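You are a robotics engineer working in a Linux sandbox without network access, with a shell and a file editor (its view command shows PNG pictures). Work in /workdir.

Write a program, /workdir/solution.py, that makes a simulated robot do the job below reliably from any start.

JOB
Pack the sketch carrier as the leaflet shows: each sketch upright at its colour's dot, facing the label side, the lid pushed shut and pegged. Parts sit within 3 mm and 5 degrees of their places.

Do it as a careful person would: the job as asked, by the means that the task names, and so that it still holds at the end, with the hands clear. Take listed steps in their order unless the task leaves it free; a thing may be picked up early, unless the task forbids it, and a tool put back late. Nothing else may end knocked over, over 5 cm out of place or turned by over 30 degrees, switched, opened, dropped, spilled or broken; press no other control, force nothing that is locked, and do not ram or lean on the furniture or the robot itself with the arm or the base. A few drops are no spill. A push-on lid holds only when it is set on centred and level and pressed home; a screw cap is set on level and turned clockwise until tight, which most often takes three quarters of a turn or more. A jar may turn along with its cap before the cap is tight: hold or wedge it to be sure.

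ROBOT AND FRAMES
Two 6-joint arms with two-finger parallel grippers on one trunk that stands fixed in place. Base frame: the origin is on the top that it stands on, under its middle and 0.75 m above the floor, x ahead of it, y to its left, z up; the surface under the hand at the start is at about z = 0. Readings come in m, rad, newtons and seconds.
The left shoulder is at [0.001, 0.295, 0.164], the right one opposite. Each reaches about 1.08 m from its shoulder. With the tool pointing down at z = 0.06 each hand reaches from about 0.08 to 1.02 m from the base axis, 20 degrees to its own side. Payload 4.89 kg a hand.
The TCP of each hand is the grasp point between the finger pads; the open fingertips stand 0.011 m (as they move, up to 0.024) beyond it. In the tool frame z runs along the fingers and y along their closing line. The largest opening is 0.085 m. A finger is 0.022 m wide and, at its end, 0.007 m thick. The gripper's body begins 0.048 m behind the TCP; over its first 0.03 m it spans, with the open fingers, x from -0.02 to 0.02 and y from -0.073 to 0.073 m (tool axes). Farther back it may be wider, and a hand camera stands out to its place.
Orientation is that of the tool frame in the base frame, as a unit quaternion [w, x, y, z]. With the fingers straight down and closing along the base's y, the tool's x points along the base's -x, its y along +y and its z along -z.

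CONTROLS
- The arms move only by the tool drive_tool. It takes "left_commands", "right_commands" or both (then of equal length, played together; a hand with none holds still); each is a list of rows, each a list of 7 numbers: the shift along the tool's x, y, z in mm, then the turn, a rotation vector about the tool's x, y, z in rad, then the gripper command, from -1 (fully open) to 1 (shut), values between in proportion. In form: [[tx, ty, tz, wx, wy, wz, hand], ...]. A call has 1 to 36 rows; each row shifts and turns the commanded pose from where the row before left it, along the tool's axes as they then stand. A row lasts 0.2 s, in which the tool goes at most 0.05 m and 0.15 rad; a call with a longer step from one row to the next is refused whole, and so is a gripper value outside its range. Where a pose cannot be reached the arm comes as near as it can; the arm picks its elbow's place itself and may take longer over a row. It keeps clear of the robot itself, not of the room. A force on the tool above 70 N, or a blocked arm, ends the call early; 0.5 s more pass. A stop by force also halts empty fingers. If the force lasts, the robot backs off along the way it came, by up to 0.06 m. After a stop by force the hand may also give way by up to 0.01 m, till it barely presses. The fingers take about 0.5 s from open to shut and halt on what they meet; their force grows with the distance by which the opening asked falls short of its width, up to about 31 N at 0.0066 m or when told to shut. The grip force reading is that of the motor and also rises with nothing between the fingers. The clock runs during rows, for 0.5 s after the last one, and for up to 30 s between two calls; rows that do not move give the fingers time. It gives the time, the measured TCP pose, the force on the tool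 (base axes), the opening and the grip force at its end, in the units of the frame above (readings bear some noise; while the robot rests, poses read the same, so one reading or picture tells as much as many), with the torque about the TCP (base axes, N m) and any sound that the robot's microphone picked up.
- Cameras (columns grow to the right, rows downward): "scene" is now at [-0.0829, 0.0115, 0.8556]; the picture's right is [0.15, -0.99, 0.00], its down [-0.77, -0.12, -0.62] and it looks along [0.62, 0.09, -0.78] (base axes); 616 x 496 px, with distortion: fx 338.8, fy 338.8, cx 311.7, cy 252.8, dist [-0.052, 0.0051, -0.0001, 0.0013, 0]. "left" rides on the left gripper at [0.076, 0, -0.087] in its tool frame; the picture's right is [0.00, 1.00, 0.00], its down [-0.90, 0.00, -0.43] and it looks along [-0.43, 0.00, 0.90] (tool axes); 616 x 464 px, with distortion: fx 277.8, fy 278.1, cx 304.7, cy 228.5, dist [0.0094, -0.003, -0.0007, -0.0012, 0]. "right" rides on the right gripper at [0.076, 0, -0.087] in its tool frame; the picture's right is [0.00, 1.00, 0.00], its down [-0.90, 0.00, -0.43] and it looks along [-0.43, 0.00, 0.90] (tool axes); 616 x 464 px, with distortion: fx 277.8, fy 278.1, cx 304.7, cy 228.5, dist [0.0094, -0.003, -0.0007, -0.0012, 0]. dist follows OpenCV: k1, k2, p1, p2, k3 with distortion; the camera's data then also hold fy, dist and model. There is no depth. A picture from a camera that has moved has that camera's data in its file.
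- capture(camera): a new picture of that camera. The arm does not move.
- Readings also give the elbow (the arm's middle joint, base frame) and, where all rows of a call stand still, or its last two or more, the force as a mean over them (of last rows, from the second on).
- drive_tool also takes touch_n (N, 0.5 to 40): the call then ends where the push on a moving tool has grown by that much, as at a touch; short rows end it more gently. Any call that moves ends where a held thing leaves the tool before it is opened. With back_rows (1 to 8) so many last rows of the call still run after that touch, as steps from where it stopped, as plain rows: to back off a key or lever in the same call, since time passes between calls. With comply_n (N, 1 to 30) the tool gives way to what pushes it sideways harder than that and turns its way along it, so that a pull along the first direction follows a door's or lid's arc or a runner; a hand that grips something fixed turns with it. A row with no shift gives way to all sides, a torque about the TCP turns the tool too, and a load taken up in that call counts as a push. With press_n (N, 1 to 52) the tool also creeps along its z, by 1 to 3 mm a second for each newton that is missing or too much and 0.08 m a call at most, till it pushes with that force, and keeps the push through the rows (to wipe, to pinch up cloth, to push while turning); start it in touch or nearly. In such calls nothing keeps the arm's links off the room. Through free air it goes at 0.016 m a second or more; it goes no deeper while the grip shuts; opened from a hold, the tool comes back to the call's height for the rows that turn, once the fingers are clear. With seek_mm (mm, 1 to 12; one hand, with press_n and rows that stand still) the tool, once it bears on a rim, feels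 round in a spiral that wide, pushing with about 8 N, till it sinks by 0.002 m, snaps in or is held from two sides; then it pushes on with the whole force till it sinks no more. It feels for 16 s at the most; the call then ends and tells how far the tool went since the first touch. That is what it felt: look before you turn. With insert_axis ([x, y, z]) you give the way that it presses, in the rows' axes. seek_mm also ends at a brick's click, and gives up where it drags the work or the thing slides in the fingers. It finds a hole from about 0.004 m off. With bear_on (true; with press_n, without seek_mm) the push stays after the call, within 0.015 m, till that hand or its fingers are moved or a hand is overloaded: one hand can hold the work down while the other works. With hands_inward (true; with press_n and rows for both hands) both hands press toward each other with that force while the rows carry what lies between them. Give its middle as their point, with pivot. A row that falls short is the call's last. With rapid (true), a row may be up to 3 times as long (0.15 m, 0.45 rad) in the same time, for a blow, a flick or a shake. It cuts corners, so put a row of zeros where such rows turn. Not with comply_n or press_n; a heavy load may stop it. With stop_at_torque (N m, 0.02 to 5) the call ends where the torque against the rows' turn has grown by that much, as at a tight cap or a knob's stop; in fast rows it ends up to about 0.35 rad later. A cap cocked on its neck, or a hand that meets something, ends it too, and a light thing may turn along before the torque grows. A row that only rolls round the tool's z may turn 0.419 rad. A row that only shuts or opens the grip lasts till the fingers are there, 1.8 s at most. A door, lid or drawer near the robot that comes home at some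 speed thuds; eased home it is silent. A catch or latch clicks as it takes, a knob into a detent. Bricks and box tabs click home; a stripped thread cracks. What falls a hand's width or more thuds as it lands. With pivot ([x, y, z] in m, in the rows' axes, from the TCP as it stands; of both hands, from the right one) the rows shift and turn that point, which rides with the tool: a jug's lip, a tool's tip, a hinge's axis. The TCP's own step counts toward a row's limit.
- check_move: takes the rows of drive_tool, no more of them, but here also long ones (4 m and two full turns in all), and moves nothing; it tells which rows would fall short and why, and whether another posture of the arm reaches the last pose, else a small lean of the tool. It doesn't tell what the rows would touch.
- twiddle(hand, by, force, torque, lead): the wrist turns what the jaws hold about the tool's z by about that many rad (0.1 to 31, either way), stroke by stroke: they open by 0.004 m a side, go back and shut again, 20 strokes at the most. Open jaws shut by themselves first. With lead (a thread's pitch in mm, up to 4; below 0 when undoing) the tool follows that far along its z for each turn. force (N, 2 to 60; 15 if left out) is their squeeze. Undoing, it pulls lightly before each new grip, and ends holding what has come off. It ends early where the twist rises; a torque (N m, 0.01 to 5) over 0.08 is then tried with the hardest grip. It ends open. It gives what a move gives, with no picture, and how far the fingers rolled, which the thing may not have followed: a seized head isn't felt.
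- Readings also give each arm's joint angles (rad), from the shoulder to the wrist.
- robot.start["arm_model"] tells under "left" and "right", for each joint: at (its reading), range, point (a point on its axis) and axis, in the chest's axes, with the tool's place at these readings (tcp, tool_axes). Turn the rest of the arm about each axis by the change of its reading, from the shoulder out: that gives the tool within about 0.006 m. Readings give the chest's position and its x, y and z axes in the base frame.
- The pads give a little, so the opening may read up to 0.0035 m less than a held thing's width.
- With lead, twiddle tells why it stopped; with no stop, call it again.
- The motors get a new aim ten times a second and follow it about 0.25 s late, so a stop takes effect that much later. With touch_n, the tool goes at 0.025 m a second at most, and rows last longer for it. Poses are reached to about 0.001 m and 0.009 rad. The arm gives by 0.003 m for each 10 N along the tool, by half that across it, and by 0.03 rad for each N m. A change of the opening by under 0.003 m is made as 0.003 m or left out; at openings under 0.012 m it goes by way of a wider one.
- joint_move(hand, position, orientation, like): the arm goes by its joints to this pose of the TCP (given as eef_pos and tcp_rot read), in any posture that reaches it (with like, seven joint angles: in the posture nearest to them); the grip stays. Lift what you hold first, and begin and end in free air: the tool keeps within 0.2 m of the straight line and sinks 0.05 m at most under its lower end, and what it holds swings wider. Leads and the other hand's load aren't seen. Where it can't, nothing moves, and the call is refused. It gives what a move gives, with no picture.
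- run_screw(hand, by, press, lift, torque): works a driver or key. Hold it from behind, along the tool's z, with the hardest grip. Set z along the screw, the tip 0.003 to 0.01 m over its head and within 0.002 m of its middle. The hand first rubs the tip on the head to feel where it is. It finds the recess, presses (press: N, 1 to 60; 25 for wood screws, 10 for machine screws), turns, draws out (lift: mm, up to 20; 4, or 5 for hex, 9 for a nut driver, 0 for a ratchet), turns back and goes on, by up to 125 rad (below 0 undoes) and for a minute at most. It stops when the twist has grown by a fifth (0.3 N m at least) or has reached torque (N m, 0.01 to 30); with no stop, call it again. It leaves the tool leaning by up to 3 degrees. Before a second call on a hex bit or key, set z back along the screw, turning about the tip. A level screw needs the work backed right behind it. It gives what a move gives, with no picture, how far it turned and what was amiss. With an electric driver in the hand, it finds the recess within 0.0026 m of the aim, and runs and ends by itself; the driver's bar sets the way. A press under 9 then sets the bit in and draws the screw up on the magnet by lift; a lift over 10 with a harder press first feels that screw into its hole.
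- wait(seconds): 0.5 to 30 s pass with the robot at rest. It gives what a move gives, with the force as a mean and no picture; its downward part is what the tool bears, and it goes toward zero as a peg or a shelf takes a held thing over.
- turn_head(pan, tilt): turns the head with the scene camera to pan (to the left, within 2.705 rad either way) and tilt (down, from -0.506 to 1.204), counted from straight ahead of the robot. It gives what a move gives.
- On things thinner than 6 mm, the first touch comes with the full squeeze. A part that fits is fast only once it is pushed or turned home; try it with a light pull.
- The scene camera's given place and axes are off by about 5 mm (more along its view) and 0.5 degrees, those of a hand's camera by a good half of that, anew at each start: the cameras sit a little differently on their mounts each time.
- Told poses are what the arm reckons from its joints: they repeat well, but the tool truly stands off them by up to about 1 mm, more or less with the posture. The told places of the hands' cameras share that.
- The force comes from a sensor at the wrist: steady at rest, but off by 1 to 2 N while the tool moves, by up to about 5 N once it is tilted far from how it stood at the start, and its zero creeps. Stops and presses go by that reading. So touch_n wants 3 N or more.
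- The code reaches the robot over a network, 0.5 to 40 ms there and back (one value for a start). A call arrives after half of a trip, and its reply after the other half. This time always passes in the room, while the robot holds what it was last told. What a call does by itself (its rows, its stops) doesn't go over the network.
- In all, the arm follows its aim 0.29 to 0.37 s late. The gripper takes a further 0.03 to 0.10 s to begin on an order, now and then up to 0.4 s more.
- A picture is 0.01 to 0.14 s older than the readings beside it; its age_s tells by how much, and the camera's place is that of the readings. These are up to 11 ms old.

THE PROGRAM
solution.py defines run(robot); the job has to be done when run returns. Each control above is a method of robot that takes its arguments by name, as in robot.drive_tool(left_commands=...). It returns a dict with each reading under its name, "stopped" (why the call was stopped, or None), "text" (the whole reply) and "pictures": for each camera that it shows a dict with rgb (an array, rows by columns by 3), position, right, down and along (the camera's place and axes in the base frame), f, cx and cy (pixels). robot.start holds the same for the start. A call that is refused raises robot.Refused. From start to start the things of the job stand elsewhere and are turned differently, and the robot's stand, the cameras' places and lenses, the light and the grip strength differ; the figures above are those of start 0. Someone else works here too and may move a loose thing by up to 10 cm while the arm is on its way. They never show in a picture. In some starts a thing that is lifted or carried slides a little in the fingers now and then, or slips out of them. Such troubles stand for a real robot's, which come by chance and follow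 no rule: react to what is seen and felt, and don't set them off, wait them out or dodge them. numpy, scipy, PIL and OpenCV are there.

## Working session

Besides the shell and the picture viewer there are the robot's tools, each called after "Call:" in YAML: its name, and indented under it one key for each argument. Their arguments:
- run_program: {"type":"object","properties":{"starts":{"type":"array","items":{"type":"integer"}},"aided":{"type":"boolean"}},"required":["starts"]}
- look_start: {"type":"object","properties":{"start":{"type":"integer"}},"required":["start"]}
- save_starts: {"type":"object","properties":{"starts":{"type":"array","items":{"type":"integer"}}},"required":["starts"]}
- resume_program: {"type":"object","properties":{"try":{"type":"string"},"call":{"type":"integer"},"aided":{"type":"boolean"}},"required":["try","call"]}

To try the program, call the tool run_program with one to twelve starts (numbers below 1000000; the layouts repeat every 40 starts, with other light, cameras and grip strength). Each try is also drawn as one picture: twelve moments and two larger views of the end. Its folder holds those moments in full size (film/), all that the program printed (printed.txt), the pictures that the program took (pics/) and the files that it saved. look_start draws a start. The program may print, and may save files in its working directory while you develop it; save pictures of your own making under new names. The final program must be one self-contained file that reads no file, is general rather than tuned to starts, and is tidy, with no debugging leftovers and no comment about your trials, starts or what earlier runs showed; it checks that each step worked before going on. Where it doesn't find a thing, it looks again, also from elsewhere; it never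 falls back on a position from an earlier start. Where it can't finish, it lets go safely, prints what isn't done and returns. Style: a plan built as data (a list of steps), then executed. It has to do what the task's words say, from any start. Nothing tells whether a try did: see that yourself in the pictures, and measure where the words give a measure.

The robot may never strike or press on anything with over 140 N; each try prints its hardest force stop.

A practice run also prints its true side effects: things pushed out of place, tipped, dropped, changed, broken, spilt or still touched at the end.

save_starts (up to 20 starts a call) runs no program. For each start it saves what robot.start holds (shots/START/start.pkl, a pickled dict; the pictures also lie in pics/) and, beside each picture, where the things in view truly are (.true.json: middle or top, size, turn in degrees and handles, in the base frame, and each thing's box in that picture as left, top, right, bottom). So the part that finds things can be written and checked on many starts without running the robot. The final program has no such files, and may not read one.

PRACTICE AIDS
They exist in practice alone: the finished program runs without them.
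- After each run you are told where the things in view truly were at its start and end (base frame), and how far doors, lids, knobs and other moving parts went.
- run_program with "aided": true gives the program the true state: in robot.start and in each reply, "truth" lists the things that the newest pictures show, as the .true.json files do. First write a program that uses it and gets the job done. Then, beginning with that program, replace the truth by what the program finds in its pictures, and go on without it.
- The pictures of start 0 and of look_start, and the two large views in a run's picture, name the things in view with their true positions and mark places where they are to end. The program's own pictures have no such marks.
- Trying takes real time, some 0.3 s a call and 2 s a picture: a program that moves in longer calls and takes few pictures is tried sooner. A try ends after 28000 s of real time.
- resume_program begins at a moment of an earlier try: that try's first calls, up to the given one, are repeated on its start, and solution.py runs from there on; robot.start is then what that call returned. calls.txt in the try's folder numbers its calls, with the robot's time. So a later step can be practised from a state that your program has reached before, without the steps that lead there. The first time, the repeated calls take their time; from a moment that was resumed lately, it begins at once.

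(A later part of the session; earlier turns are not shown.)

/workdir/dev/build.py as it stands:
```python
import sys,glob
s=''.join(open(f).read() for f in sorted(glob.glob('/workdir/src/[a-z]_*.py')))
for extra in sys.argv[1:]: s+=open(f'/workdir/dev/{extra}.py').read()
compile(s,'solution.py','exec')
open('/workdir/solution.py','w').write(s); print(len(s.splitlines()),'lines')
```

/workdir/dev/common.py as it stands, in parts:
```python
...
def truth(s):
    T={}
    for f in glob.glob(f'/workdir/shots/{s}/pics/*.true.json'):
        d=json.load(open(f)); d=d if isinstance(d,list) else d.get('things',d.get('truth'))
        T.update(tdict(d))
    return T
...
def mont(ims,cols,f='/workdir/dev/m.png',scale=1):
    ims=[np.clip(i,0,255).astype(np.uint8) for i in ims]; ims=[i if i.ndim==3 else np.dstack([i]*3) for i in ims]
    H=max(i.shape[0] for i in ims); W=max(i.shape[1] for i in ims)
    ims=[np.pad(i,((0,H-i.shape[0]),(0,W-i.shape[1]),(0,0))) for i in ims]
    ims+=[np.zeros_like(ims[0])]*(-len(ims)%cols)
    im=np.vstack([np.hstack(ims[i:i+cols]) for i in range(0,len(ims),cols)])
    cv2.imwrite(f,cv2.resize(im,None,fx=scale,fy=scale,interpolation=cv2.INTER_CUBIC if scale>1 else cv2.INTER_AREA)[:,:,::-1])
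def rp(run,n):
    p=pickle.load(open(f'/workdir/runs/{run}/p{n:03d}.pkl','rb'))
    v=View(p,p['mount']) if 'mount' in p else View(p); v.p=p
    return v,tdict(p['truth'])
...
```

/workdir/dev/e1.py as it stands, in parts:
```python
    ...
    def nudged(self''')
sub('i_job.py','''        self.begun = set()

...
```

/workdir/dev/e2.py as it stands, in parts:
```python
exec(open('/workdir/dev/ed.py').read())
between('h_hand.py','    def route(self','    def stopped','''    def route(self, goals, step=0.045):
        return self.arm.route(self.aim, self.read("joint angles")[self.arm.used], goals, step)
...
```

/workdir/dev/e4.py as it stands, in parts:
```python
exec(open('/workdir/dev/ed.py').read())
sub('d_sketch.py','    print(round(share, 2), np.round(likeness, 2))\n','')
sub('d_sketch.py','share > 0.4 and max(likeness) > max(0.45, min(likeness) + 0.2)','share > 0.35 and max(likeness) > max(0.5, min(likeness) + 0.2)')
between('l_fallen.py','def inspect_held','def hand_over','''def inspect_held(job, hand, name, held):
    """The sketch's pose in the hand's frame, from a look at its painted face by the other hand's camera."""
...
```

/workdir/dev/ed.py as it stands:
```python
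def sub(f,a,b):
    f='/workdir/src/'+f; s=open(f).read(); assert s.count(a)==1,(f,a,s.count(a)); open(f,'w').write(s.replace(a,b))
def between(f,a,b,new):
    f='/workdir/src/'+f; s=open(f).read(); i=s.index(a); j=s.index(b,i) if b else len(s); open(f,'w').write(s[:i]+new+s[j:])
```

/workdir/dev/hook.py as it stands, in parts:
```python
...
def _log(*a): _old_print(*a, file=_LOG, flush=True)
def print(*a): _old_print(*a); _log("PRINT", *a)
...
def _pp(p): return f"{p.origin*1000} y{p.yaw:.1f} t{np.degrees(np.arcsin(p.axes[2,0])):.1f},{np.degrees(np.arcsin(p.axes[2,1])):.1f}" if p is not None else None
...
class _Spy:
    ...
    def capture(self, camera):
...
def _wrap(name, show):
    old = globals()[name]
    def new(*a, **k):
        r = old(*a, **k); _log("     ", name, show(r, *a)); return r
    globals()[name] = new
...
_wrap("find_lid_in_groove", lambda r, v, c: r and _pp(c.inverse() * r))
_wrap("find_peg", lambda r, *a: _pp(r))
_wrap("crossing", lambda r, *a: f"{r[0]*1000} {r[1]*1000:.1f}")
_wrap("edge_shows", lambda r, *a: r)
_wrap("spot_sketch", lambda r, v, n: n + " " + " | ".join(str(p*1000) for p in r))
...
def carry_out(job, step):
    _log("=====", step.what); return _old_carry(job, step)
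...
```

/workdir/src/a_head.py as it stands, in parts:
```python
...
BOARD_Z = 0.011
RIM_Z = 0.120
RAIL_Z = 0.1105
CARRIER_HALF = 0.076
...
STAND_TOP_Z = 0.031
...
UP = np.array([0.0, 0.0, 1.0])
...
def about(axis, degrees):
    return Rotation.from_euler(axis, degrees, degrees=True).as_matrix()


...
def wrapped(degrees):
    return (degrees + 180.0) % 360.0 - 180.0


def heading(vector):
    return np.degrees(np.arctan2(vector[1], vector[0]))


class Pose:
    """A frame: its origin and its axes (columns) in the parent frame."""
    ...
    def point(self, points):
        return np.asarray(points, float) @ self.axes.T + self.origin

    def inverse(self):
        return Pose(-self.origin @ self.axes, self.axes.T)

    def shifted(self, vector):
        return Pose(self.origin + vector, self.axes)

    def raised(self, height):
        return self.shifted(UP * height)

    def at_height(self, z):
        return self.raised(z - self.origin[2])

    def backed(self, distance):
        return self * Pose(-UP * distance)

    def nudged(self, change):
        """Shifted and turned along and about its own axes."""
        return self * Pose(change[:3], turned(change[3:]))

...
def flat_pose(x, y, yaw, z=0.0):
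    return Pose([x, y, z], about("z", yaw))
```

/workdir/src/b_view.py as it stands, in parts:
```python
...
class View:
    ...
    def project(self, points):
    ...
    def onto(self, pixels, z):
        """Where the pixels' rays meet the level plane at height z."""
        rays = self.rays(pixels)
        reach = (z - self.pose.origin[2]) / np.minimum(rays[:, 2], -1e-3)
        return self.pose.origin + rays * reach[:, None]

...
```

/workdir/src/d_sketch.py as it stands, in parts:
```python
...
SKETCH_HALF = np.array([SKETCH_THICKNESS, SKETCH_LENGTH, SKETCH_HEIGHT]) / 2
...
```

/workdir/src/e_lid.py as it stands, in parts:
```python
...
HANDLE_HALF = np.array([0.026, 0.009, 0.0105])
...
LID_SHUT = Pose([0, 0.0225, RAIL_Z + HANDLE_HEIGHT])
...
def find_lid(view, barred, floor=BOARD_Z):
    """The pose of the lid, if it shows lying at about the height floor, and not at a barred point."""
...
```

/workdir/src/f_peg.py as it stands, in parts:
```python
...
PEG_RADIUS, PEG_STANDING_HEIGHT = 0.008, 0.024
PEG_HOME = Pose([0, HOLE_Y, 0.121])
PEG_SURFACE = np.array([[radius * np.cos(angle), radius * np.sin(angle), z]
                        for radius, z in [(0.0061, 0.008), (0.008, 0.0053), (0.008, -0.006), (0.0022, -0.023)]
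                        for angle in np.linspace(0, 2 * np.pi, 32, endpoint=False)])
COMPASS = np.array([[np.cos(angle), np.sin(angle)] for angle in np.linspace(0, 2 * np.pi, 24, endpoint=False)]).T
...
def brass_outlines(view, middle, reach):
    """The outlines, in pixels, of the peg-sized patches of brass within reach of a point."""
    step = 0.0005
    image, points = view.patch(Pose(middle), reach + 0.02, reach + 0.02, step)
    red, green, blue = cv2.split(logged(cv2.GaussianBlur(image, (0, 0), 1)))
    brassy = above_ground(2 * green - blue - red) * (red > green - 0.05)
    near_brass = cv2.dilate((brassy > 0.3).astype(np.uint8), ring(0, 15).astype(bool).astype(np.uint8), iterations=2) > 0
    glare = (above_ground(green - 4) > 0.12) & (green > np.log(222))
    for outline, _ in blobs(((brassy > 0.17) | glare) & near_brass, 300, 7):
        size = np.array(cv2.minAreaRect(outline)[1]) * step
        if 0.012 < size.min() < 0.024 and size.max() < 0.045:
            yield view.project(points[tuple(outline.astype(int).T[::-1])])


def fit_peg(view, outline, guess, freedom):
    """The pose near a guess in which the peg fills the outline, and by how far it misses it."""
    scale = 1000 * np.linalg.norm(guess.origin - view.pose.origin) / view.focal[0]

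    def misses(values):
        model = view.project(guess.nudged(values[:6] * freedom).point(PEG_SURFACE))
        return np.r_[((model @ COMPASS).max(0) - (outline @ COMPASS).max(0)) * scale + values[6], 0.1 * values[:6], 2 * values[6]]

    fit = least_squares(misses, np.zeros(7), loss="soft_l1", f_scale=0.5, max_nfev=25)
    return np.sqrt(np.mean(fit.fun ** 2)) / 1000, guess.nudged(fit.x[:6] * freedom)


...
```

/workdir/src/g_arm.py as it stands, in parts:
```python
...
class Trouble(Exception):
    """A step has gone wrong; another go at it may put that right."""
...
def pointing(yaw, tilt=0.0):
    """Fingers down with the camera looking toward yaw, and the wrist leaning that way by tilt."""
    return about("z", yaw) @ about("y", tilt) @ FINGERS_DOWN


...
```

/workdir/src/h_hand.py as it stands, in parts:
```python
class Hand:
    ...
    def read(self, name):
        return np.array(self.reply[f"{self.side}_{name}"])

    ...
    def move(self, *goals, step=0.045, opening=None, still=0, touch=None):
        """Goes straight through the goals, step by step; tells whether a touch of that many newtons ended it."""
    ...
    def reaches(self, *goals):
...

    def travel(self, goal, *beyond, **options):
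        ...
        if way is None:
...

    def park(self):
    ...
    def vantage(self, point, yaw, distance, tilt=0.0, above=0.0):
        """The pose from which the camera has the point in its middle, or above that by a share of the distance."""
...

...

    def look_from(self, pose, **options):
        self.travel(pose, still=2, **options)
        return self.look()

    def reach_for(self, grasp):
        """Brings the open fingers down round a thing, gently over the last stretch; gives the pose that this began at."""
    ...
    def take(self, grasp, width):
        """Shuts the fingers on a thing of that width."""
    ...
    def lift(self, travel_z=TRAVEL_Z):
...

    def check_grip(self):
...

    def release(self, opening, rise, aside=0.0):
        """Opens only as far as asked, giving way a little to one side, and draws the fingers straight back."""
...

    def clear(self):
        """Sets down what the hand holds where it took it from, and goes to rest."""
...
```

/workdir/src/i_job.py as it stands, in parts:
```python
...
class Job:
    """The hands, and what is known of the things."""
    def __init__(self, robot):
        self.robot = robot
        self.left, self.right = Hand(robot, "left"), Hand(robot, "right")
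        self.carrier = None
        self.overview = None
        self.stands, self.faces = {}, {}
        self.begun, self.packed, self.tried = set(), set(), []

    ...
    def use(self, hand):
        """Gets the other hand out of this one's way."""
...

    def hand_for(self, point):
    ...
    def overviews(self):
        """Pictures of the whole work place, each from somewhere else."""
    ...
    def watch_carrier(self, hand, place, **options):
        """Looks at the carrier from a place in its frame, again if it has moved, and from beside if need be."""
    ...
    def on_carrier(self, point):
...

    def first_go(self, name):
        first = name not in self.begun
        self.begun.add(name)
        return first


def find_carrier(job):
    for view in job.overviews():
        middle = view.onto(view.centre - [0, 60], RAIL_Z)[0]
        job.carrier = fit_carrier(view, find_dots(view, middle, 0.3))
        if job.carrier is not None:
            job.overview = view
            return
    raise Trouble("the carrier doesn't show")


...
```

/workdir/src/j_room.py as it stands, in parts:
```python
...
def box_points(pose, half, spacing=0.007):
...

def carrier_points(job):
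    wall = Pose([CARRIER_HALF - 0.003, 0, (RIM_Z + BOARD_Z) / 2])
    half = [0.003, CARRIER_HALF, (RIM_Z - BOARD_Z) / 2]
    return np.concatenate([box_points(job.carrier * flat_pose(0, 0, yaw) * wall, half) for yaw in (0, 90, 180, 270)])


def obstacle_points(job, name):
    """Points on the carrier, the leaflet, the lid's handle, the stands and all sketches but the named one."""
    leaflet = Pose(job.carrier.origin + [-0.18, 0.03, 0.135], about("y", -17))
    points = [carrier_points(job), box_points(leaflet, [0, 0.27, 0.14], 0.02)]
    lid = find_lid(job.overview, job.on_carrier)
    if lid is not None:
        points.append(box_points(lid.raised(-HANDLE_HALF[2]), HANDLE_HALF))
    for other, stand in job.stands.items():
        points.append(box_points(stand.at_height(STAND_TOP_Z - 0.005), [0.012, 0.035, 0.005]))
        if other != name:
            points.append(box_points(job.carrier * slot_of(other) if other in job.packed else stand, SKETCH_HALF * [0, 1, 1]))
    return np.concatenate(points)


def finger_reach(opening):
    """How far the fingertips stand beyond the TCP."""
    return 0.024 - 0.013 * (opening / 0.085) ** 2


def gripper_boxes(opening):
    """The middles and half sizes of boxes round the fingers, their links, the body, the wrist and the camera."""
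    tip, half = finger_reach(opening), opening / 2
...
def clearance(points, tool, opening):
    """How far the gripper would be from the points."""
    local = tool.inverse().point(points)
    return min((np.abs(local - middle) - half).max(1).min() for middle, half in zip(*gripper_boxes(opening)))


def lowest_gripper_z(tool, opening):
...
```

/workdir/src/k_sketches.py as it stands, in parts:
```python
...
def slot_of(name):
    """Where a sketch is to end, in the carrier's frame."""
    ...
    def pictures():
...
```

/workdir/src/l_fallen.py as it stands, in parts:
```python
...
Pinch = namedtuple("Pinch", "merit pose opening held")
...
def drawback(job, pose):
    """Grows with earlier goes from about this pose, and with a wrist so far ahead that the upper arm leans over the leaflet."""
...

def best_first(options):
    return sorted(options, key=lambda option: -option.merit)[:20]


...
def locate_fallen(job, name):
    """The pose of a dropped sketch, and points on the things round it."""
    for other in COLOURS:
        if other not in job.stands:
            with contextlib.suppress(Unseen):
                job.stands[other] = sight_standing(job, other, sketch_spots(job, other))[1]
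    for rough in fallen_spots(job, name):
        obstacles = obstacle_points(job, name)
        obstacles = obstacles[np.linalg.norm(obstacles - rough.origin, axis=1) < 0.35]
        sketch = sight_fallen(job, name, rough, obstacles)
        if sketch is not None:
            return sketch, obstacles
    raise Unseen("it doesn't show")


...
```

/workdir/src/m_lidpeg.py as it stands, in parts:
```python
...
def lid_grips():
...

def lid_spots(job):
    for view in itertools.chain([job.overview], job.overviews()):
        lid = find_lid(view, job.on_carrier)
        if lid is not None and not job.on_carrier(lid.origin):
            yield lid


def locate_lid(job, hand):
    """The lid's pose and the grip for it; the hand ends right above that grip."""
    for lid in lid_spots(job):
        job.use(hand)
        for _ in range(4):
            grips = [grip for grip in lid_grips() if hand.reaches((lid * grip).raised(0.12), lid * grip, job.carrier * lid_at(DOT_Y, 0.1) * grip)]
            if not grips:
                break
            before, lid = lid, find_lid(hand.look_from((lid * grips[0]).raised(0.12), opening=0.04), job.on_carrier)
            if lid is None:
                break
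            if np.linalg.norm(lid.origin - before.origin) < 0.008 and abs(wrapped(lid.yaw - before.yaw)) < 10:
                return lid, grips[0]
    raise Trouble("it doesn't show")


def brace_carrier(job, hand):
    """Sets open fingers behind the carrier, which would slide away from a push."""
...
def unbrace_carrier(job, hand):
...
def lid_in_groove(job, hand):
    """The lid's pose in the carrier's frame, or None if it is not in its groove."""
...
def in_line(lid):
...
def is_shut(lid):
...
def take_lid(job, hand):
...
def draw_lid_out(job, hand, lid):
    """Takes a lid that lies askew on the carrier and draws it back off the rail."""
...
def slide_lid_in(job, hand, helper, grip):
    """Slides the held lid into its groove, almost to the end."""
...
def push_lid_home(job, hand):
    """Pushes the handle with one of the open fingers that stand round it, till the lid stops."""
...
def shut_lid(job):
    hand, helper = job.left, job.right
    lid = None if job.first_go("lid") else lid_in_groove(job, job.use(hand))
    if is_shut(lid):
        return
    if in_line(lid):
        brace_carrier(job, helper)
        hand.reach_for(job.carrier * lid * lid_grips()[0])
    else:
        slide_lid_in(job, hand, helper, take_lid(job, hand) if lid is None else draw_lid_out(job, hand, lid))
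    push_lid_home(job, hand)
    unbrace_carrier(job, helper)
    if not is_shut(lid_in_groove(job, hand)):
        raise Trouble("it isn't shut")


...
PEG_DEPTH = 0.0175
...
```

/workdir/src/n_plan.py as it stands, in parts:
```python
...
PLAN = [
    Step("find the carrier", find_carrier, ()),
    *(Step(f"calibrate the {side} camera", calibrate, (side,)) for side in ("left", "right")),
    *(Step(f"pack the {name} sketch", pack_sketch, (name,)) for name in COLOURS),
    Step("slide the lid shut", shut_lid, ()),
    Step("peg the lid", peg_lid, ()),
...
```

View /workdir/dev/m.png

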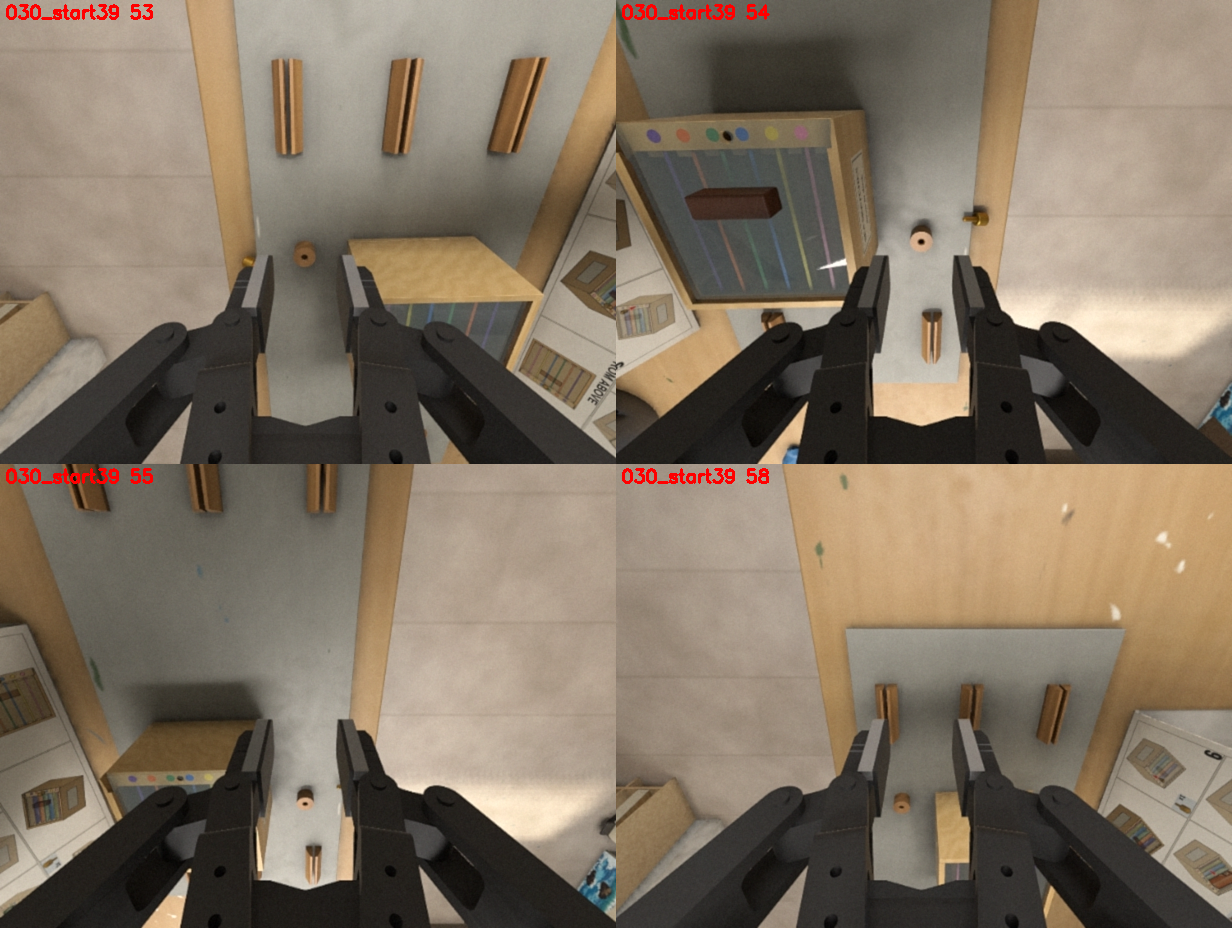

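```bash
cd /workdir/dev; cat > t_tmp.py <<'EOF'
from common import *
ims=[]
def crop(r,n,P,h=45):
    v,T=rp(r,n); u=v.project(np.array(P)/1000).round().astype(int)
    im=np.pad(v.rgb,((h,h),(h,h),(0,0)))[u[1]:u[1]+2*h,u[0]:u[0]+2*h]; ims.append(im)
crop('030_start38',49,[568,-73,25]);crop('030_start38',50,[568,-73,25]);crop('030_start39',49,[655,-44,25]);crop('030_start39',50,[655,-44,25])
crop('030_start39',54,[667,-38,13]);crop('030_start39',53,[667,-38,13]);crop('030_start30',54,[621,-65,25]);crop('030_start30',57,[621,-65,25])
mont(ims,4,scale=3.4)
v,_=rp('030_start39',54); print(v.onto([[305,234]],0.026))
for s in (39,38,30): print({k:(t['centre'],t['size']) for k,t in truth(s).items() if 'peg' in k})
EOF
python3 t_tmp.py
```

```text
[[ 0.6  -0.05  0.03]]
{'peg': ([0.655, -0.044, 0.027], [0.016, 0.016, 0.032])}
{'peg': ([0.568, -0.073, 0.027], [0.016, 0.016, 0.032])}
{'peg': ([0.622, -0.065, 0.027], [0.016, 0.016, 0.032])}
```

View /workdir/dev/m.png

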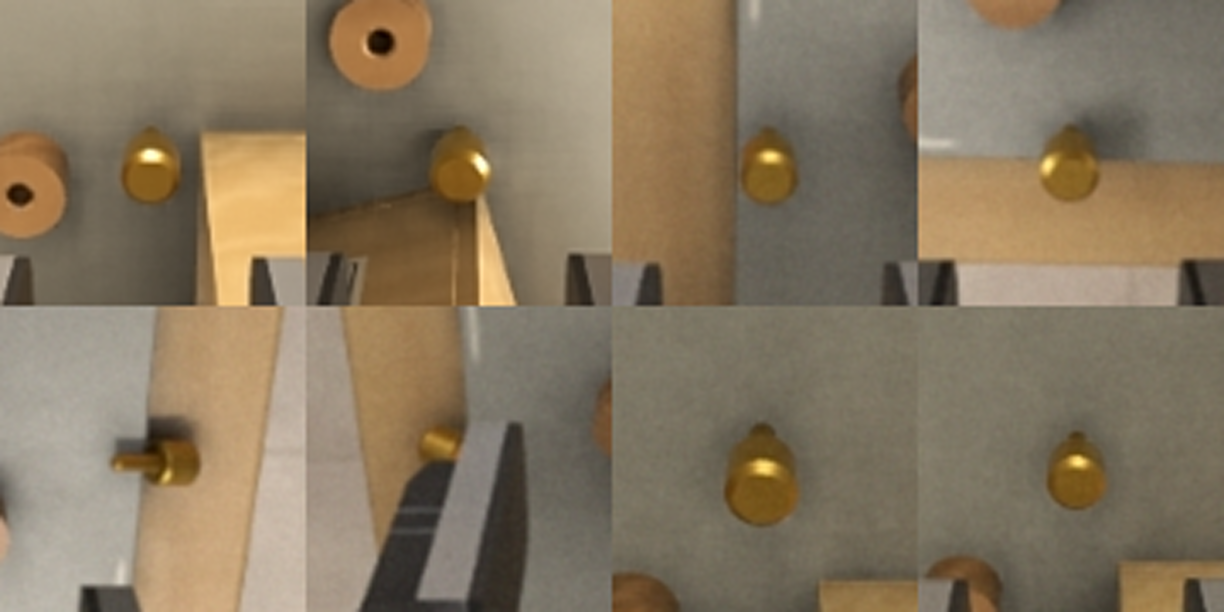

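```bash
cd /workdir; cp -r src dev/src_030; cat > /tmp/e.py <<'EOF'
exec(open('dev/ed.py').read())
sub('f_peg.py','if 0.012 < size.min() < 0.024 and size.max() < 0.045:','if 0.011 < size.min() < 0.03 and size.max() < 0.055:')
between('f_peg.py','def fit_peg(',None,'''def fit_peg(sightings, guess, freedom):
    """By how far the peg misses its outlines in some pictures, and the pose near a guess in which it fills them best."""
    def misses(values):
        surface = guess.nudged(values[:6] * freedom).point(PEG_SURFACE)
        gaps = [((view.project(surface) @ COMPASS).max(0) - (outline @ COMPASS).max(0))
                * 1000 * np.linalg.norm(guess.origin - view.pose.origin) / view.focal[0] for view, outline in sightings]
        return np.r_[np.concatenate(gaps) + values[6], 0.1 * values[:6], 2 * values[6]]

    fit = least_squares(misses, np.zeros(7), loss="soft_l1", f_scale=0.5, max_nfev=25)
    return np.sqrt(np.mean(fit.fun ** 2)) / 1000, guess.nudged(fit.x[:6] * freedom)


def fit_any_peg(sightings, floor):
    """As fit_peg, for a peg that stands on its pin, stands on its head or lies, at about the height floor."""
    view, outline = sightings[-1]
    middle = Pose(view.onto((outline.min(0) + outline.max(0)) / 2, floor + 0.015)[0])
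    rise = 0.01 if len(sightings) > 1 else 0.0005
    guesses = [(0.0, np.eye(3), PEG_STANDING_HEIGHT, [0.01, 0.01, rise, 0, 0, 0]), (0.0002, about("x", 180), PEG_RADIUS, [0.01, 0.01, rise, 0, 0, 0])]
    guesses += [(0.0002, about("z", yaw) @ about("y", 90), PEG_RADIUS, [rise, 0.01, 0.01, 0.5, 5 * rise, 0]) for yaw in range(0, 360, 90)]
    fits = []
    for doubt, axes, height, freedom in guesses:
        miss, pose = fit_peg(sightings, Pose(middle.origin, axes).at_height(floor + height), np.array(freedom))
        fits.append((miss + doubt, pose))
    return min(fits, key=lambda fit: fit[0])


def find_peg(view, near, reach, floor_at):
    """The rough poses and the outlines of what could be the peg, the likeliest first.

    floor_at tells the height of what shows at a pixel of a picture.
    """
    fits = [(*fit_any_peg([(view, outline)], floor_at(view, outline.mean(0))), outline) for outline in brass_outlines(view, near, reach)]
    return [(pose, outline) for miss, pose, outline in sorted(fits, key=lambda fit: fit[0]) if miss < 0.0018]


def peg_shows(view, peg, within):
    """Whether a picture shows the peg in this pose, give or take a shift."""
    freedom = 0.01 * np.r_[np.abs(peg.axes[2]) < 0.8, 0, 0, 0]
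    fits = [fit_peg([(view, outline)], peg, freedom) for outline in brass_outlines(view, peg.origin, 0.02)]
    return any(miss < 0.0012 and np.linalg.norm(pose.origin - peg.origin) < within for miss, pose in fits)
''')
EOF
python3 /tmp/e.py; cd dev; cat > t_peg4.py <<'EOF'
from common import *
import re
def floor_at_for(C):
    def f(view,px):
        return RAIL_Z+0.003 if np.abs(C.inverse().point(view.onto(px,RAIL_Z)[0])[:2]).max()<CARRIER_HALF+0.005 else BOARD_Z
    return f
for r in sys.argv[1:]:
    L=open(f'/workdir/runs/{r}/log.txt').read().split('\n'); C=None; P=None; S=[]; k=0
    for l in L:
        m=re.match(r'\s+fit_carrier \d \[\s*([-\d.]+)\s+([-\d.]+).*y([-\d.]+)',l)
        if m: C=flat_pose(float(m[1])/1e3,float(m[2])/1e3,float(m[3]))
        if not l.startswith('   PIC'): continue
        n=int(l.split()[1]); who=l.split()[3]
        m=re.search(r'peg \[([^]]*)\] y\S* t(\d+)',l)
        if m: P=np.array(m[1].split(),float); tl=m[2]
        if 'peg' not in who: continue
        k+=1
        if k>8: break
        v,_=rp(r,n); t0=time.time()
        if 'peg_is_home' in who: print(r,n,'home',peg_shows(v,C*PEG_HOME,0.002)); continue
        if 'watch' in who: continue
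        mid=v.onto(v.centre,0.03)[0]; F=find_peg(v,mid,0.18 if 'views' in who else .14,floor_at_for(C))
        out=f'{r} {n} {who.split("/")[-1]} {len(F)} '+(f'{(F[0][0].origin*1000-P).round(1)} az{F[0][0].axes[2,2]:.1f}' if F else '')+f' {time.time()-t0:.1f}s'
        if 'sight' in who and F:
            S.append((v,F[0][1]))
            if len(S)==2:
                miss,peg=fit_any_peg(S,BOARD_Z); S=[]; out+=f' JOINT {miss*1000:.2f} {(peg.origin*1000-P).round(1)} az{peg.axes[2,2]:.2f}'
        if who.endswith('locate_peg'): out+=f' shows {peg_shows(v,peg,0.003)}'
        print(out)
EOF
python3 t_peg4.py 030_start29 030_start33 030_start36 030_start38 030_start39
```

```text
030_start29 47 peg_views 1 [-1.5  0.1  7.2] az1.0 0.4s
030_start29 48 sight_peg 1 [-1.1  0.3  7.3] az1.0 0.3s
030_start29 49 sight_peg 1 [-0.2  0.   7.2] az1.0 0.3s JOINT 0.35 [-1.  -0.1  8.5] az1.00
030_start29 50 locate_peg 1 [-1.1  0.4  7.1] az1.0 0.2s shows True
030_start29 52 home True
030_start33 47 peg_views 1 [-0.3  1.9  7.3] az1.0 0.3s
030_start33 48 sight_peg 1 [-0.   1.7  7.4] az1.0 0.2s
030_start33 49 sight_peg 1 [0.4 0.6 7.3] az1.0 0.2s JOINT 0.35 [-0.2  0.8  9. ] az1.00
030_start33 50 locate_peg 1 [-0.3  1.7  7.4] az1.0 0.2s shows True
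030_start33 52 home True
030_start36 47 peg_views 0  0.2s
030_start36 48 peg_views 1 [ 0.5 -0.8  7.3] az1.0 0.5s
030_start36 49 sight_peg 1 [ 0.7 -0.9  7.4] az1.0 0.3s
030_start36 50 sight_peg 1 [ 0.9 -1.4  7.5] az1.0 0.3s JOINT 0.36 [ 0.6 -1.4  8.3] az1.00
030_start36 51 locate_peg 1 [ 0.7 -0.3  7. ] az1.0 0.3s shows True
030_start36 53 home True
030_start38 47 peg_views 1 [ 0.8 -2.4  6.5] az1.0 0.4s
030_start38 48 peg_views 1 [0.1 0.3 7.4] az1.0 0.6s
030_start38 49 sight_peg 1 [0.3 0.1 7.5] az1.0 0.3s
030_start38 50 sight_peg 1 [-0.6 -0.2  8.2] az1.0 0.2s JOINT 0.50 [ 0.1 -0.5  9.2] az1.00
030_start38 51 peg_views 0  0.5s
030_start38 52 peg_views 0  0.2s
030_start38 53 peg_views 0  0.2s
030_start38 54 peg_views 1 [0.7 0.5 7.4] az1.0 0.3s
030_start39 47 peg_views 0  0.1s
030_start39 48 peg_views 1 [-0.9 -1.4  7.5] az1.0 0.5s
030_start39 49 sight_peg 1 [-1.8 -0.2  7.2] az1.0 0.2s
030_start39 50 sight_peg 1 [-0.5 -1.1  7.1] az1.0 0.2s JOINT 0.36 [-1.7 -1.2  9.4] az1.00
030_start39 51 locate_peg 1 [-1.3  0.2  6.9] az1.0 0.2s shows True
030_start39 52 home False
030_start39 53 peg_views 1 [  2.3 -18.3  19.3] az1.0 0.3s
030_start39 54 peg_views 1 [ 9.2 -6.1 -9.2] az-0.0 0.5s
```

```bash
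cd /workdir; cat > /tmp/e.py <<'EOF'
exec(open('dev/ed.py').read())
between('m_lidpeg.py','PEG_DEPTH = 0.0175',None,'''PEG_DEPTH, PEG_OPENING, STEEPEST = 0.0175, 0.03, 52
PEG_SEARCH = [(0.13, -0.08, 90, 0.36), (0.13, -0.05, -90, 0.36), (0.1, -0.22, 90, 0.36), (0.0, 0.0, 90, 0.36), (0.13, 0.12, -90, 0.36),
              (-0.08, -0.15, 0, 0.4), (-0.08, 0.18, -45, 0.4), (0.05, -0.4, 90, 0.4), (0.05, 0.33, -90, 0.4), (-0.15, 0.0, 180, 0.36)]


def peg_hand(job, point):
    return job.use(job.hand_for(point - [0, 0.14, 0]))


def peg_spots(job):
    """Rough poses of the peg, from pictures of ever more of the space round the carrier."""
    for x, y, yaw, distance in PEG_SEARCH:
        point = job.carrier.origin + [x, y, 0.03]
        hand = peg_hand(job, point)
        pose = hand.vantage(point, yaw, distance, above=0.2)
        if hand.reaches(pose):
            yield from (peg for peg, _ in find_peg(hand.look_from(pose, opening=PEG_OPENING), point, 0.2, job.floor_at)[:2])


def sight_peg(job, hand, peg):
    """The peg's pose from two close looks across each other; or None."""
    earlier = []
    for yaw in job.carrier.yaw + np.array([90, 0, 165, -90, 135, 45, -45, -135]):
        pose = hand.vantage(peg.origin, yaw, 0.26)
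        line = np.linspace(peg.origin, (pose * hand.camera).origin, 20)
        blocked = peg.origin[2] < RAIL_Z and any(job.on_carrier(point) and point[2] < RIM_Z + 0.02 for point in line)
        if blocked or any(not 70 < abs(wrapped(yaw - before)) < 140 for before, _ in earlier) or not hand.reaches(pose):
            continue
        view = hand.look_from(pose, opening=PEG_OPENING)
        for peg, outline in find_peg(view, peg.origin, 0.14, job.floor_at)[:1]:
            for _, sighting in earlier:
                miss, fitted = fit_any_peg([sighting, (view, outline)], job.floor_at(view, outline.mean(0)))
                if miss < 0.001:
                    return fitted
            earlier = [(yaw, (view, outline))]
    return None


def slant_of(held):
    """The angle from a gripper's axis to that of the peg in it, toward where the camera looks."""
    return np.degrees(np.arctan2(-held.axes[0, 2], -held.axes[2, 2]))


def peg_grasps(job, peg):
    """Grasps across the peg's head; those from which it can go straight into its hole have more merit."""
    obstacles, floor = obstacle_points(job, None, peg.origin), peg.point(PEG_SURFACE)[:, 2].min()
    yaws = job.carrier.yaw + np.arange(-135, 181, 45) if abs(peg.axes[2, 2]) > 0.9 else heading(peg.axes[:, 2]) + np.array([0, 180])
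    for yaw, tilt, shift in itertools.product(yaws, (0, 12, -12, 24, -24, 45, -45), (0, 0.004, -0.004, 0.007, -0.007)):
        grasp = Pose(peg.origin, pointing(yaw, tilt)) * Pose([shift, 0, -PEG_DEPTH])
        short = floor + 0.001 - lowest_gripper_z(grasp, 2 * PEG_RADIUS)
        if short < 0.001:
            grasp = grasp.raised(max(short, 0))
            slant = abs(slant_of(grasp.inverse() * peg))
            room = min(0.012, *(clearance(obstacles, grasp.backed(back), PEG_OPENING) for back in (0, 0.05, 0.1)))
            merit = room + 10 * min(room - 0.003, 0) - 0.5 * abs(shift) - 0.0002 * abs(tilt) - 0.000005 * abs(wrapped(yaw - 90))
            if room > -0.002:
                yield Pinch(merit - 0.025 * (slant > STEEPEST) - drawback(job, grasp), grasp, PEG_OPENING, grasp.inverse() * peg)


def locate_peg(job):
    """A hand that stands ready to take the peg, and its grasp."""
    for peg in peg_spots(job):
        for _ in range(3):
            hand = peg_hand(job, peg.origin)
            peg = sight_peg(job, hand, peg)
            grasps = [] if peg is None else best_first(peg_grasps(job, peg), 100)
            grasp = next((grasp for grasp in grasps if hand.reaches(grasp.pose.backed(0.1), grasp.pose)), None)
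            if grasp is None:
                break
            if peg_shows(hand.look_from(grasp.pose.backed(0.1), grasp.pose), peg, 0.004):
                return hand, grasp
    raise Trouble("it doesn't show where it can be taken")


def lay_peg_down(job, hand, held):
    """Lays the held peg beside the carrier, with its head toward this hand's side."""
    slant = slant_of(held)
    axes = pointing(90 * hand.outward * np.sign(slant), 90 * np.sign(slant) - slant)
    place = job.carrier.origin + [0.02, 0.14 * hand.outward, BOARD_Z + PEG_RADIUS]
    pose = Pose(place - axes @ held.origin, axes)
    hand.travel(pose.raised(0.015))
    hand.move(pose.raised(-0.003), step=0.002, touch=3)
    hand.release(PEG_OPENING, 0.03)


def take_peg(job):
    """Gives the hand that has the peg, and the peg's pose in its frame."""
    for _ in range(3):
        hand, grasp = locate_peg(job)
        with job.trying(grasp.pose):
            hand.take(grasp.pose, 2 * PEG_RADIUS)
        hand.lift()
        if abs(slant_of(grasp.held)) <= STEEPEST:
            return hand, grasp.held
        lay_peg_down(job, hand, grasp.held)
    raise Trouble("it can't be turned upright")


def peg_seat(job, hand, held):
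    """A pose of the hand, in the carrier's frame, with the held peg home and the gripper clear of the lid's handle."""
    slant, handle = slant_of(held), handle_points(LID_SHUT)
    for yaw in [90, -90, 0, 180] if slant > -20 else [-90, 0, 180]:
        axes = pointing(yaw, -slant)
        seat = Pose(PEG_HOME.origin - axes @ held.origin, axes)
        if clearance(handle, seat, PEG_OPENING) > 0.008 and hand.reaches(job.carrier * seat.raised(0.03), job.carrier * seat):
            return seat
    raise Trouble("the hand cannot bring it to its hole")


def insert_peg(job, hand, held):
    """Lowers the peg till it goes into the hole."""
    job.watch_carrier(hand, Pose([0, 0.075, 0.215], pointing(90)))
    seat = peg_seat(job, hand, held)
    hand.travel(job.carrier * seat.raised(0.05), job.carrier * seat)
    tries = [radius * np.array([np.sin(angle), -np.cos(angle), 0]) for radius, count in [(0, 1), (0.0017, 6), (0.0033, 10)]
             for angle in np.linspace(0, 2 * np.pi, count, endpoint=False)]
    for offset in tries:
        hand.check_grip()
        goal = job.carrier * seat.shifted(offset)
        hand.move(goal.raised(0.03), step=0.015, still=1)
        hand.move(goal.raised(-0.003), step=0.002, touch=9)
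        if hand.pose.origin[2] < goal.origin[2] + 0.0125:
            return hand.release(PEG_OPENING, 0.03)
        hand.move(goal.raised(0.03), step=0.01)
    raise Trouble("it doesn't go into its hole")


def peg_is_home(job, hand):
    view = job.watch_carrier(hand, Pose([0, 0.06, 0.21], pointing(90)))
    return peg_shows(view, job.carrier * PEG_HOME, 0.002)


def peg_lid(job):
    if job.first_go("peg") or not peg_is_home(job, job.use(job.right)):
        hand, held = take_peg(job)
        insert_peg(job, hand, held)
        if not peg_is_home(job, hand):
            raise Trouble("it isn't in its hole")
''')
EOF
echo
```

```text
(no output)
```

```bash
cd /workdir; cat >> /tmp/e.py <<'EOF'
f='m_lidpeg.py'
sub(f,"point - [0, 0.14, 0]","point - [0, 0.11, 0]")
sub(f,'''        with job.trying(grasp.pose):
            hand.take(grasp.pose, 2 * PEG_RADIUS)
''','''        job.tried.append(grasp.pose)
        hand.take(grasp.pose, 2 * PEG_RADIUS)
''')
sub(f,"- 0.0002 * abs(tilt) - 0.000005 * abs(wrapped(yaw - 90))","- 0.0003 * abs(tilt - 1) - 0.000005 * abs(wrapped(yaw - 90))")
sub(f,"0.025 * (slant > STEEPEST)","0.021 * (slant > STEEPEST)")
between(f,'def peg_seat(','def insert_peg(','''def peg_seat(job, hand, held):
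    """A pose of the hand in which the held peg is home and the gripper is clear of the carrier."""
    obstacles = np.r_[carrier_points(job), handle_points(job.carrier * LID_SHUT)]
    turns = [pointing(yaw, -slant_of(held)) for yaw in (90, -90, 0, 45, -45, 135, -135, 180)]
    seats = [job.carrier * Pose(PEG_HOME.origin - axes @ held.origin, axes) for axes in turns]
    for seat in sorted(seats, key=lambda seat: round(drawback(job, seat), 3)):
        if clearance(obstacles, seat.raised(0.01), PEG_OPENING) > 0.003 and hand.reaches(seat.raised(0.05), seat):
            return seat
    raise Trouble("the hand cannot bring it to its hole")


''')
sub(f,"hand.travel(job.carrier * seat.raised(0.05), job.carrier * seat)","hand.travel(seat.raised(0.05), seat)")
sub(f,"goal = job.carrier * seat.shifted(offset)","goal = seat.shifted(offset)")
between(f,'def lid_spots(','def locate_lid(','''def lid_spots(job):
    """Rough poses of the lid: where it was seen before, then from ever more pictures."""
    for lid in itertools.chain([job.lid], (find_lid(view, job.on_carrier) for view in job.overviews())):
        if lid is not None and not job.on_carrier(lid.origin):
            yield lid


''')
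sub(f,'''    if is_shut(lid):
        return
    if in_line(lid):
        brace_carrier(job, helper)
        hand.reach_for(job.carrier * lid * lid_grips()[0])
    else:
        slide_lid_in(job, hand, helper, take_lid(job, hand) if lid is None else draw_lid_out(job, hand, lid))
    push_lid_home(job, hand)
    unbrace_carrier(job, helper)
    if not is_shut(lid_in_groove(job, hand)):
        raise Trouble("it isn't shut")
''','''    if not is_shut(lid):
        if in_line(lid):
            brace_carrier(job, helper)
            hand.reach_for(job.carrier * lid * lid_grips()[0])
        else:
            slide_lid_in(job, hand, helper, take_lid(job, hand) if lid is None else draw_lid_out(job, hand, lid))
        push_lid_home(job, hand)
        unbrace_carrier(job, helper)
        if not is_shut(lid_in_groove(job, hand)):
            raise Trouble("it isn't shut")
    job.lid = job.carrier * LID_SHUT
''')
sub('i_job.py',"""        self.carrier = None
        self.overview = None
""","""        self.carrier = self.lid = None
""")
sub('i_job.py',"            job.overview = view\n","            job.lid = find_lid(view, job.on_carrier)\n")
sub('i_job.py',"    def first_go(",'''    def floor_at(self, view, pixel):
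        """The height of what shows at a pixel: the carrier's top or the board."""
        return RAIL_Z + 0.003 if self.on_carrier(view.onto(pixel, RAIL_Z)[0]) else BOARD_Z

    def first_go(''')
between('j_room.py','def carrier_points(','def finger_reach(','''def carrier_points(job):
    walls = []
    for yaw, top in [(0, RIM_Z), (90, RAIL_Z), (180, RIM_Z), (270, RIM_Z)]:
        wall = job.carrier * flat_pose(0, 0, yaw) * Pose([CARRIER_HALF - 0.003, 0, (top + BOARD_Z) / 2])
        walls.append(box_points(wall, [0.003, CARRIER_HALF, (top - BOARD_Z) / 2]))
    return np.concatenate(walls)


def handle_points(lid):
    return box_points(lid.raised(-HANDLE_HALF[2]), HANDLE_HALF)


def obstacle_points(job, name, near):
    """Points near a place on the carrier, the leaflet, the lid's handle, the stands and all sketches but the named one."""
    leaflet = Pose(job.carrier.origin + [-0.18, 0.03, 0.135], about("y", -17))
    points = [carrier_points(job), box_points(leaflet, [0, 0.27, 0.14], 0.02)]
    if job.lid is not None and name != "lid":
        points.append(handle_points(job.lid))
    for other, stand in job.stands.items():
        points.append(box_points(stand.at_height(STAND_TOP_Z - 0.005), [0.012, 0.035, 0.005]))
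        if other != name:
            points.append(box_points(job.carrier * slot_of(other) if other in job.packed else stand, SKETCH_HALF * [0, 1, 1]))
    points = np.concatenate(points)
    return points[np.linalg.norm(points - near, axis=1) < 0.35]


''')
sub('j_room.py',"""    return min((np.abs(local - middle) - half).max(1).min() for middle, half in zip(*gripper_boxes(opening)))""","""    return min((np.abs(local - middle) - half).max(1).min(initial=1.0) for middle, half in zip(*gripper_boxes(opening)))""")
sub('l_fallen.py','''        obstacles = obstacle_points(job, name)
        obstacles = obstacles[np.linalg.norm(obstacles - rough.origin, axis=1) < 0.35]
''','''        obstacles = obstacle_points(job, name, rough.origin)
''')
sub('l_fallen.py','''def best_first(options):
    return sorted(options, key=lambda option: -option.merit)[:20]''','''def best_first(options, count=20):
    return sorted(options, key=lambda option: -option.merit)[:count]''')
sub('h_hand.py','''    def look_from(self, pose, **options):
        self.travel(pose, still=2, **options)''','''    def look_from(self, pose, *beyond, **options):
        self.travel(pose, *beyond, still=2, **options)''')
EOF
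python3 /tmp/e.py
python3 - <<'EOF'
s=open('/workdir/dev/hook.py').read()
s=s.replace('_wrap("find_peg", lambda r, *a: _pp(r))\n','_wrap("find_peg", lambda r, *a: [f"{p.origin*1000} a{p.axes[:,2]*100}" for p, _ in r])\n_wrap("peg_shows", lambda r, *a: r)\n')
s=s.replace('_wrap("crossing", lambda r, *a: f"{r[0]*1000} {r[1]*1000:.1f}")\n','_wrap("sight_peg", lambda r, *a: r and f"{r.origin*1000} a{r.axes[:,2]*100}")\n_wrap("locate_peg", lambda r, *a: f"{r[0].side} merit {r[1].merit*1000:.1f} slant {slant_of(r[1].held):.0f} held {r[1].held.origin*1000} back {-r[1].pose.axes[:,2]*100}")\n')
open('/workdir/dev/hook.py','w').write(s)
EOF
cat dev/exp_tilt.py | head -30; grep -n "===== peg" -B3 runs/030_start38/log.txt | cut -c1-100; awk '$2>325 && $2<342' runs/030_start38/calls.txt | tail -12
```

```text
def _tr(robot, name, cam):
    for t in robot.capture(camera=cam)["truth"]:
        if name in t["name"]: return t
def _mv(h, *g, **k):
    try: return h.move(*g, **k)
    except Trouble as e: print("    !", str(e)[:60])
def run(robot):
    np.set_printoptions(suppress=True, precision=1)
    robot.start["pictures"] = {c: robot.capture(camera=c)["pictures"][c] for c in ("left", "right")}
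    job = Job(robot); h = job.right
    t = _tr(robot, "green", "right")
    for n, (tilt, force, push, drag, o1, o2) in enumerate([v for v in [(2, 16, 0.006, 0.004, 0.085, 0.085), (2, 16, 0.006, 0.012, 0.085, 0.085), (2, 24, 0.006, 0.008, 0.085, 0.085), (2, 10, 0.006, 0.012, 0.085, 0.085), (2, 20, 0.006, 0.01, 0.075, 0.075), (3.5, 20, 0.006, 0.01, 0.085, 0.085), (1, 20, 0.006, 0.01, 0.085, 0.085)] for _ in range(2)]):
        sk = Pose([*t["centre"][:2], 0.0125], about("z", t["yaw"] - 90) @ about("y", -90))
        edge = 2 if t["centre"][0] > 0.457 else 0
        frame = edge_frame(sk, edge) * Pose([SKETCH_HALF[0], 0, 0.003 - o1 / 2], about("y", 90 - tilt))
        press = min((frame * Pose(UP * finger_reach(o1), pointing(yaw)) for yaw in (90, -90)), key=lambda p: np.linalg.norm(turn_of(p.axes.T @ h.aim.axes)))
        out = edge_frame(sk, edge).axes[:, 2]
        _mv(h, press.raised(0.03), opening=o1, still=2); _mv(h, press.raised(0.008), step=0.015)
        _mv(h, press.raised(-0.015), step=0.002, touch=4)
        z0 = h.pose.origin[2] - press.origin[2]; felt = Pose(UP * z0 - out * push); low = press.raised(-0.0003 * force)
        _mv(h, felt * press, felt * low, step=0.003)
        f1 = h.read("ft_force"); g1 = h.gap
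        _mv(h, *((felt * swung(sk, edge, a) * low).shifted(-out * drag * a / 25) for a in range(5, 26, 5)), step=0.006, opening=o2)
        t = _tr(robot, "green", "right"); f2 = h.read("ft_force")
        robot.wait(seconds=12); t2 = _tr(robot, "green", "right")
        print(edge, (tilt, force, push, drag, o1, o2), f"z0 {z0*1000:.1f} F{f1} gap {g1*1000:.1f} -> F{f2} gap {h.gap*1000:.1f} tilt {t['tilt']} {t2['tilt']} {t['centre']}")
        _mv(h, h.aim.backed(0.02), opening=0.085, still=2)
        _mv(h, press.raised(0.04))
        t = _tr(robot, "green", "right")
250-   PIC 46 left shut_lid/lid_in_groove/watch_carrier TRUTH pink [526.  -6.  62.] y92.0 t0; yellow
251-      fit_carrier 6 [475.8   0.5   0. ] y1.6 t0.0,0.0
252-      find_lid_in_groove [ -0.7  22.5 134.5] y-0.2 t0.0,0.0
253:===== peg the lid
250 328.1 s drive_tool
251 328.1 s check_move
252 328.1 s check_move
253 331.9 s drive_tool
254 331.9 s check_move
255 333.9 s drive_tool
256 333.9 s capture
257 334.1 s check_move
258 334.1 s check_move
259 338.5 s drive_tool
260 338.6 s check_move
261 338.6 s check_move
```

```bash
cd /workdir; cat > dev/exp_peg.py <<'EOF'

GOES = 3
SEED, ROUNDS = 1, 5
def _old_run(robot):
    robot.start["pictures"] = {c: robot.r.capture(camera=c)["pictures"][c] for c in ("left", "right")}
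    job = Job(robot)
    for step in PLAN[:3]: carry_out(job, step)
    c = job.carrier.origin
    for n, (x, y) in zip(["blue", "pink", "orange", "yellow", "green", "purple"], [(x, y) for y in (-0.22, 0.355) for x in (-0.074, 0.036, 0.146)]):
        job.stands[n] = Pose([c[0] + x, c[1] + y, 0.056]); job.packed.add(n)
    job.lid = job.carrier * LID_SHUT
    rng = np.random.default_rng(SEED)
    for k in range(ROUNDS + 1):
        t0 = job.right.reply["clock"]
        ok = carry_out(job, PLAN[-2]); print("RESULT peg", k, ok, round(job.right.reply["clock"] - t0))
        if not ok or k == ROUNDS: return
        h = job.use(job.right); job.tried.clear()
        g = (job.carrier * PEG_HOME) * Pose(UP * PEG_DEPTH, pointing(90))
        h.travel(g.backed(0.04), opening=0.03); h.take(g, 0.016); h.lift()
        p = job.carrier.origin + [rng.uniform(0.10, 0.15), rng.uniform(-0.15, 0.0), 0]
        if k == 3: p = job.carrier.origin + [0.01, -0.03, 0]
        h.travel(Pose(p, pointing(90, rng.uniform(-12, 12))).at_height(0.2 if k == 3 else 0.12))
        h.move(h.aim.raised(0.05), step=0.025, opening=0.03); h.picked_at = None
        _log("DROP"); h.park()
EOF
python3 dev/build.py hook exp_peg
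```

```text
1942 lines
```

Call:
resume_program:
  try: "030_start38"
  call: 259
  aided: true

```text
start 38: the program ran to its end; ended at 904 s after 403 calls; force stops 0; side effects: none; picture: runs/031_start38/film.png
truly, at the start (base frame, m): pink sea sketch middle [0.511, -0.22, 0.056], turned 90.0 degrees; yellow sea sketch middle [0.401, 0.355, 0.056], turned 90.0 degrees; blue sea sketch middle [0.401, -0.22, 0.056], turned 90.0 degrees; green sea sketch middle [0.511, 0.355, 0.056], turned 90.0 degrees; orange sea sketch middle [0.621, -0.22, 0.056], turned 90.0 degrees; purple sea sketch middle [0.621, 0.355, 0.056], turned 90.0 degrees; sliding lid middle [0.562, 0.187, 0.023], turned 78.0 degrees; locking peg middle [0.568, -0.073, 0.027], turned -104.0 degrees; sketch carrier middle [0.465, 0.006, 0.065], turned 90.0 degrees; sketch carrier work board middle [0.5, 0.05, 0.015], turned 90.0 degrees; sketch carrier leaflet middle [0.172, 0.031, 0.133], turned 92.0 degrees
truly, at the end (base frame, m): pink sea sketch middle [0.526, -0.006, 0.062], turned 92.0 degrees; yellow sea sketch middle [0.506, -0.006, 0.062], turned 92.0 degrees; blue sea sketch middle [0.486, -0.008, 0.062], turned 92.0 degrees; green sea sketch middle [0.465, -0.008, 0.062], turned 92.0 degrees; orange sea sketch middle [0.445, -0.008, 0.062], turned 92.0 degrees; purple sea sketch middle [0.426, -0.008, 0.062], turned 92.0 degrees; sliding lid middle [0.476, 0.002, 0.122], turned 92.0 degrees; locking peg middle [0.598, -0.016, 0.019], turned -9.0 degrees
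RESULT peg 0 True 47
peg the lid: it doesn't show where it can be taken
peg the lid: it doesn't show where it can be taken
peg the lid: it doesn't show where it can be taken
RESULT peg 1 False 459
```

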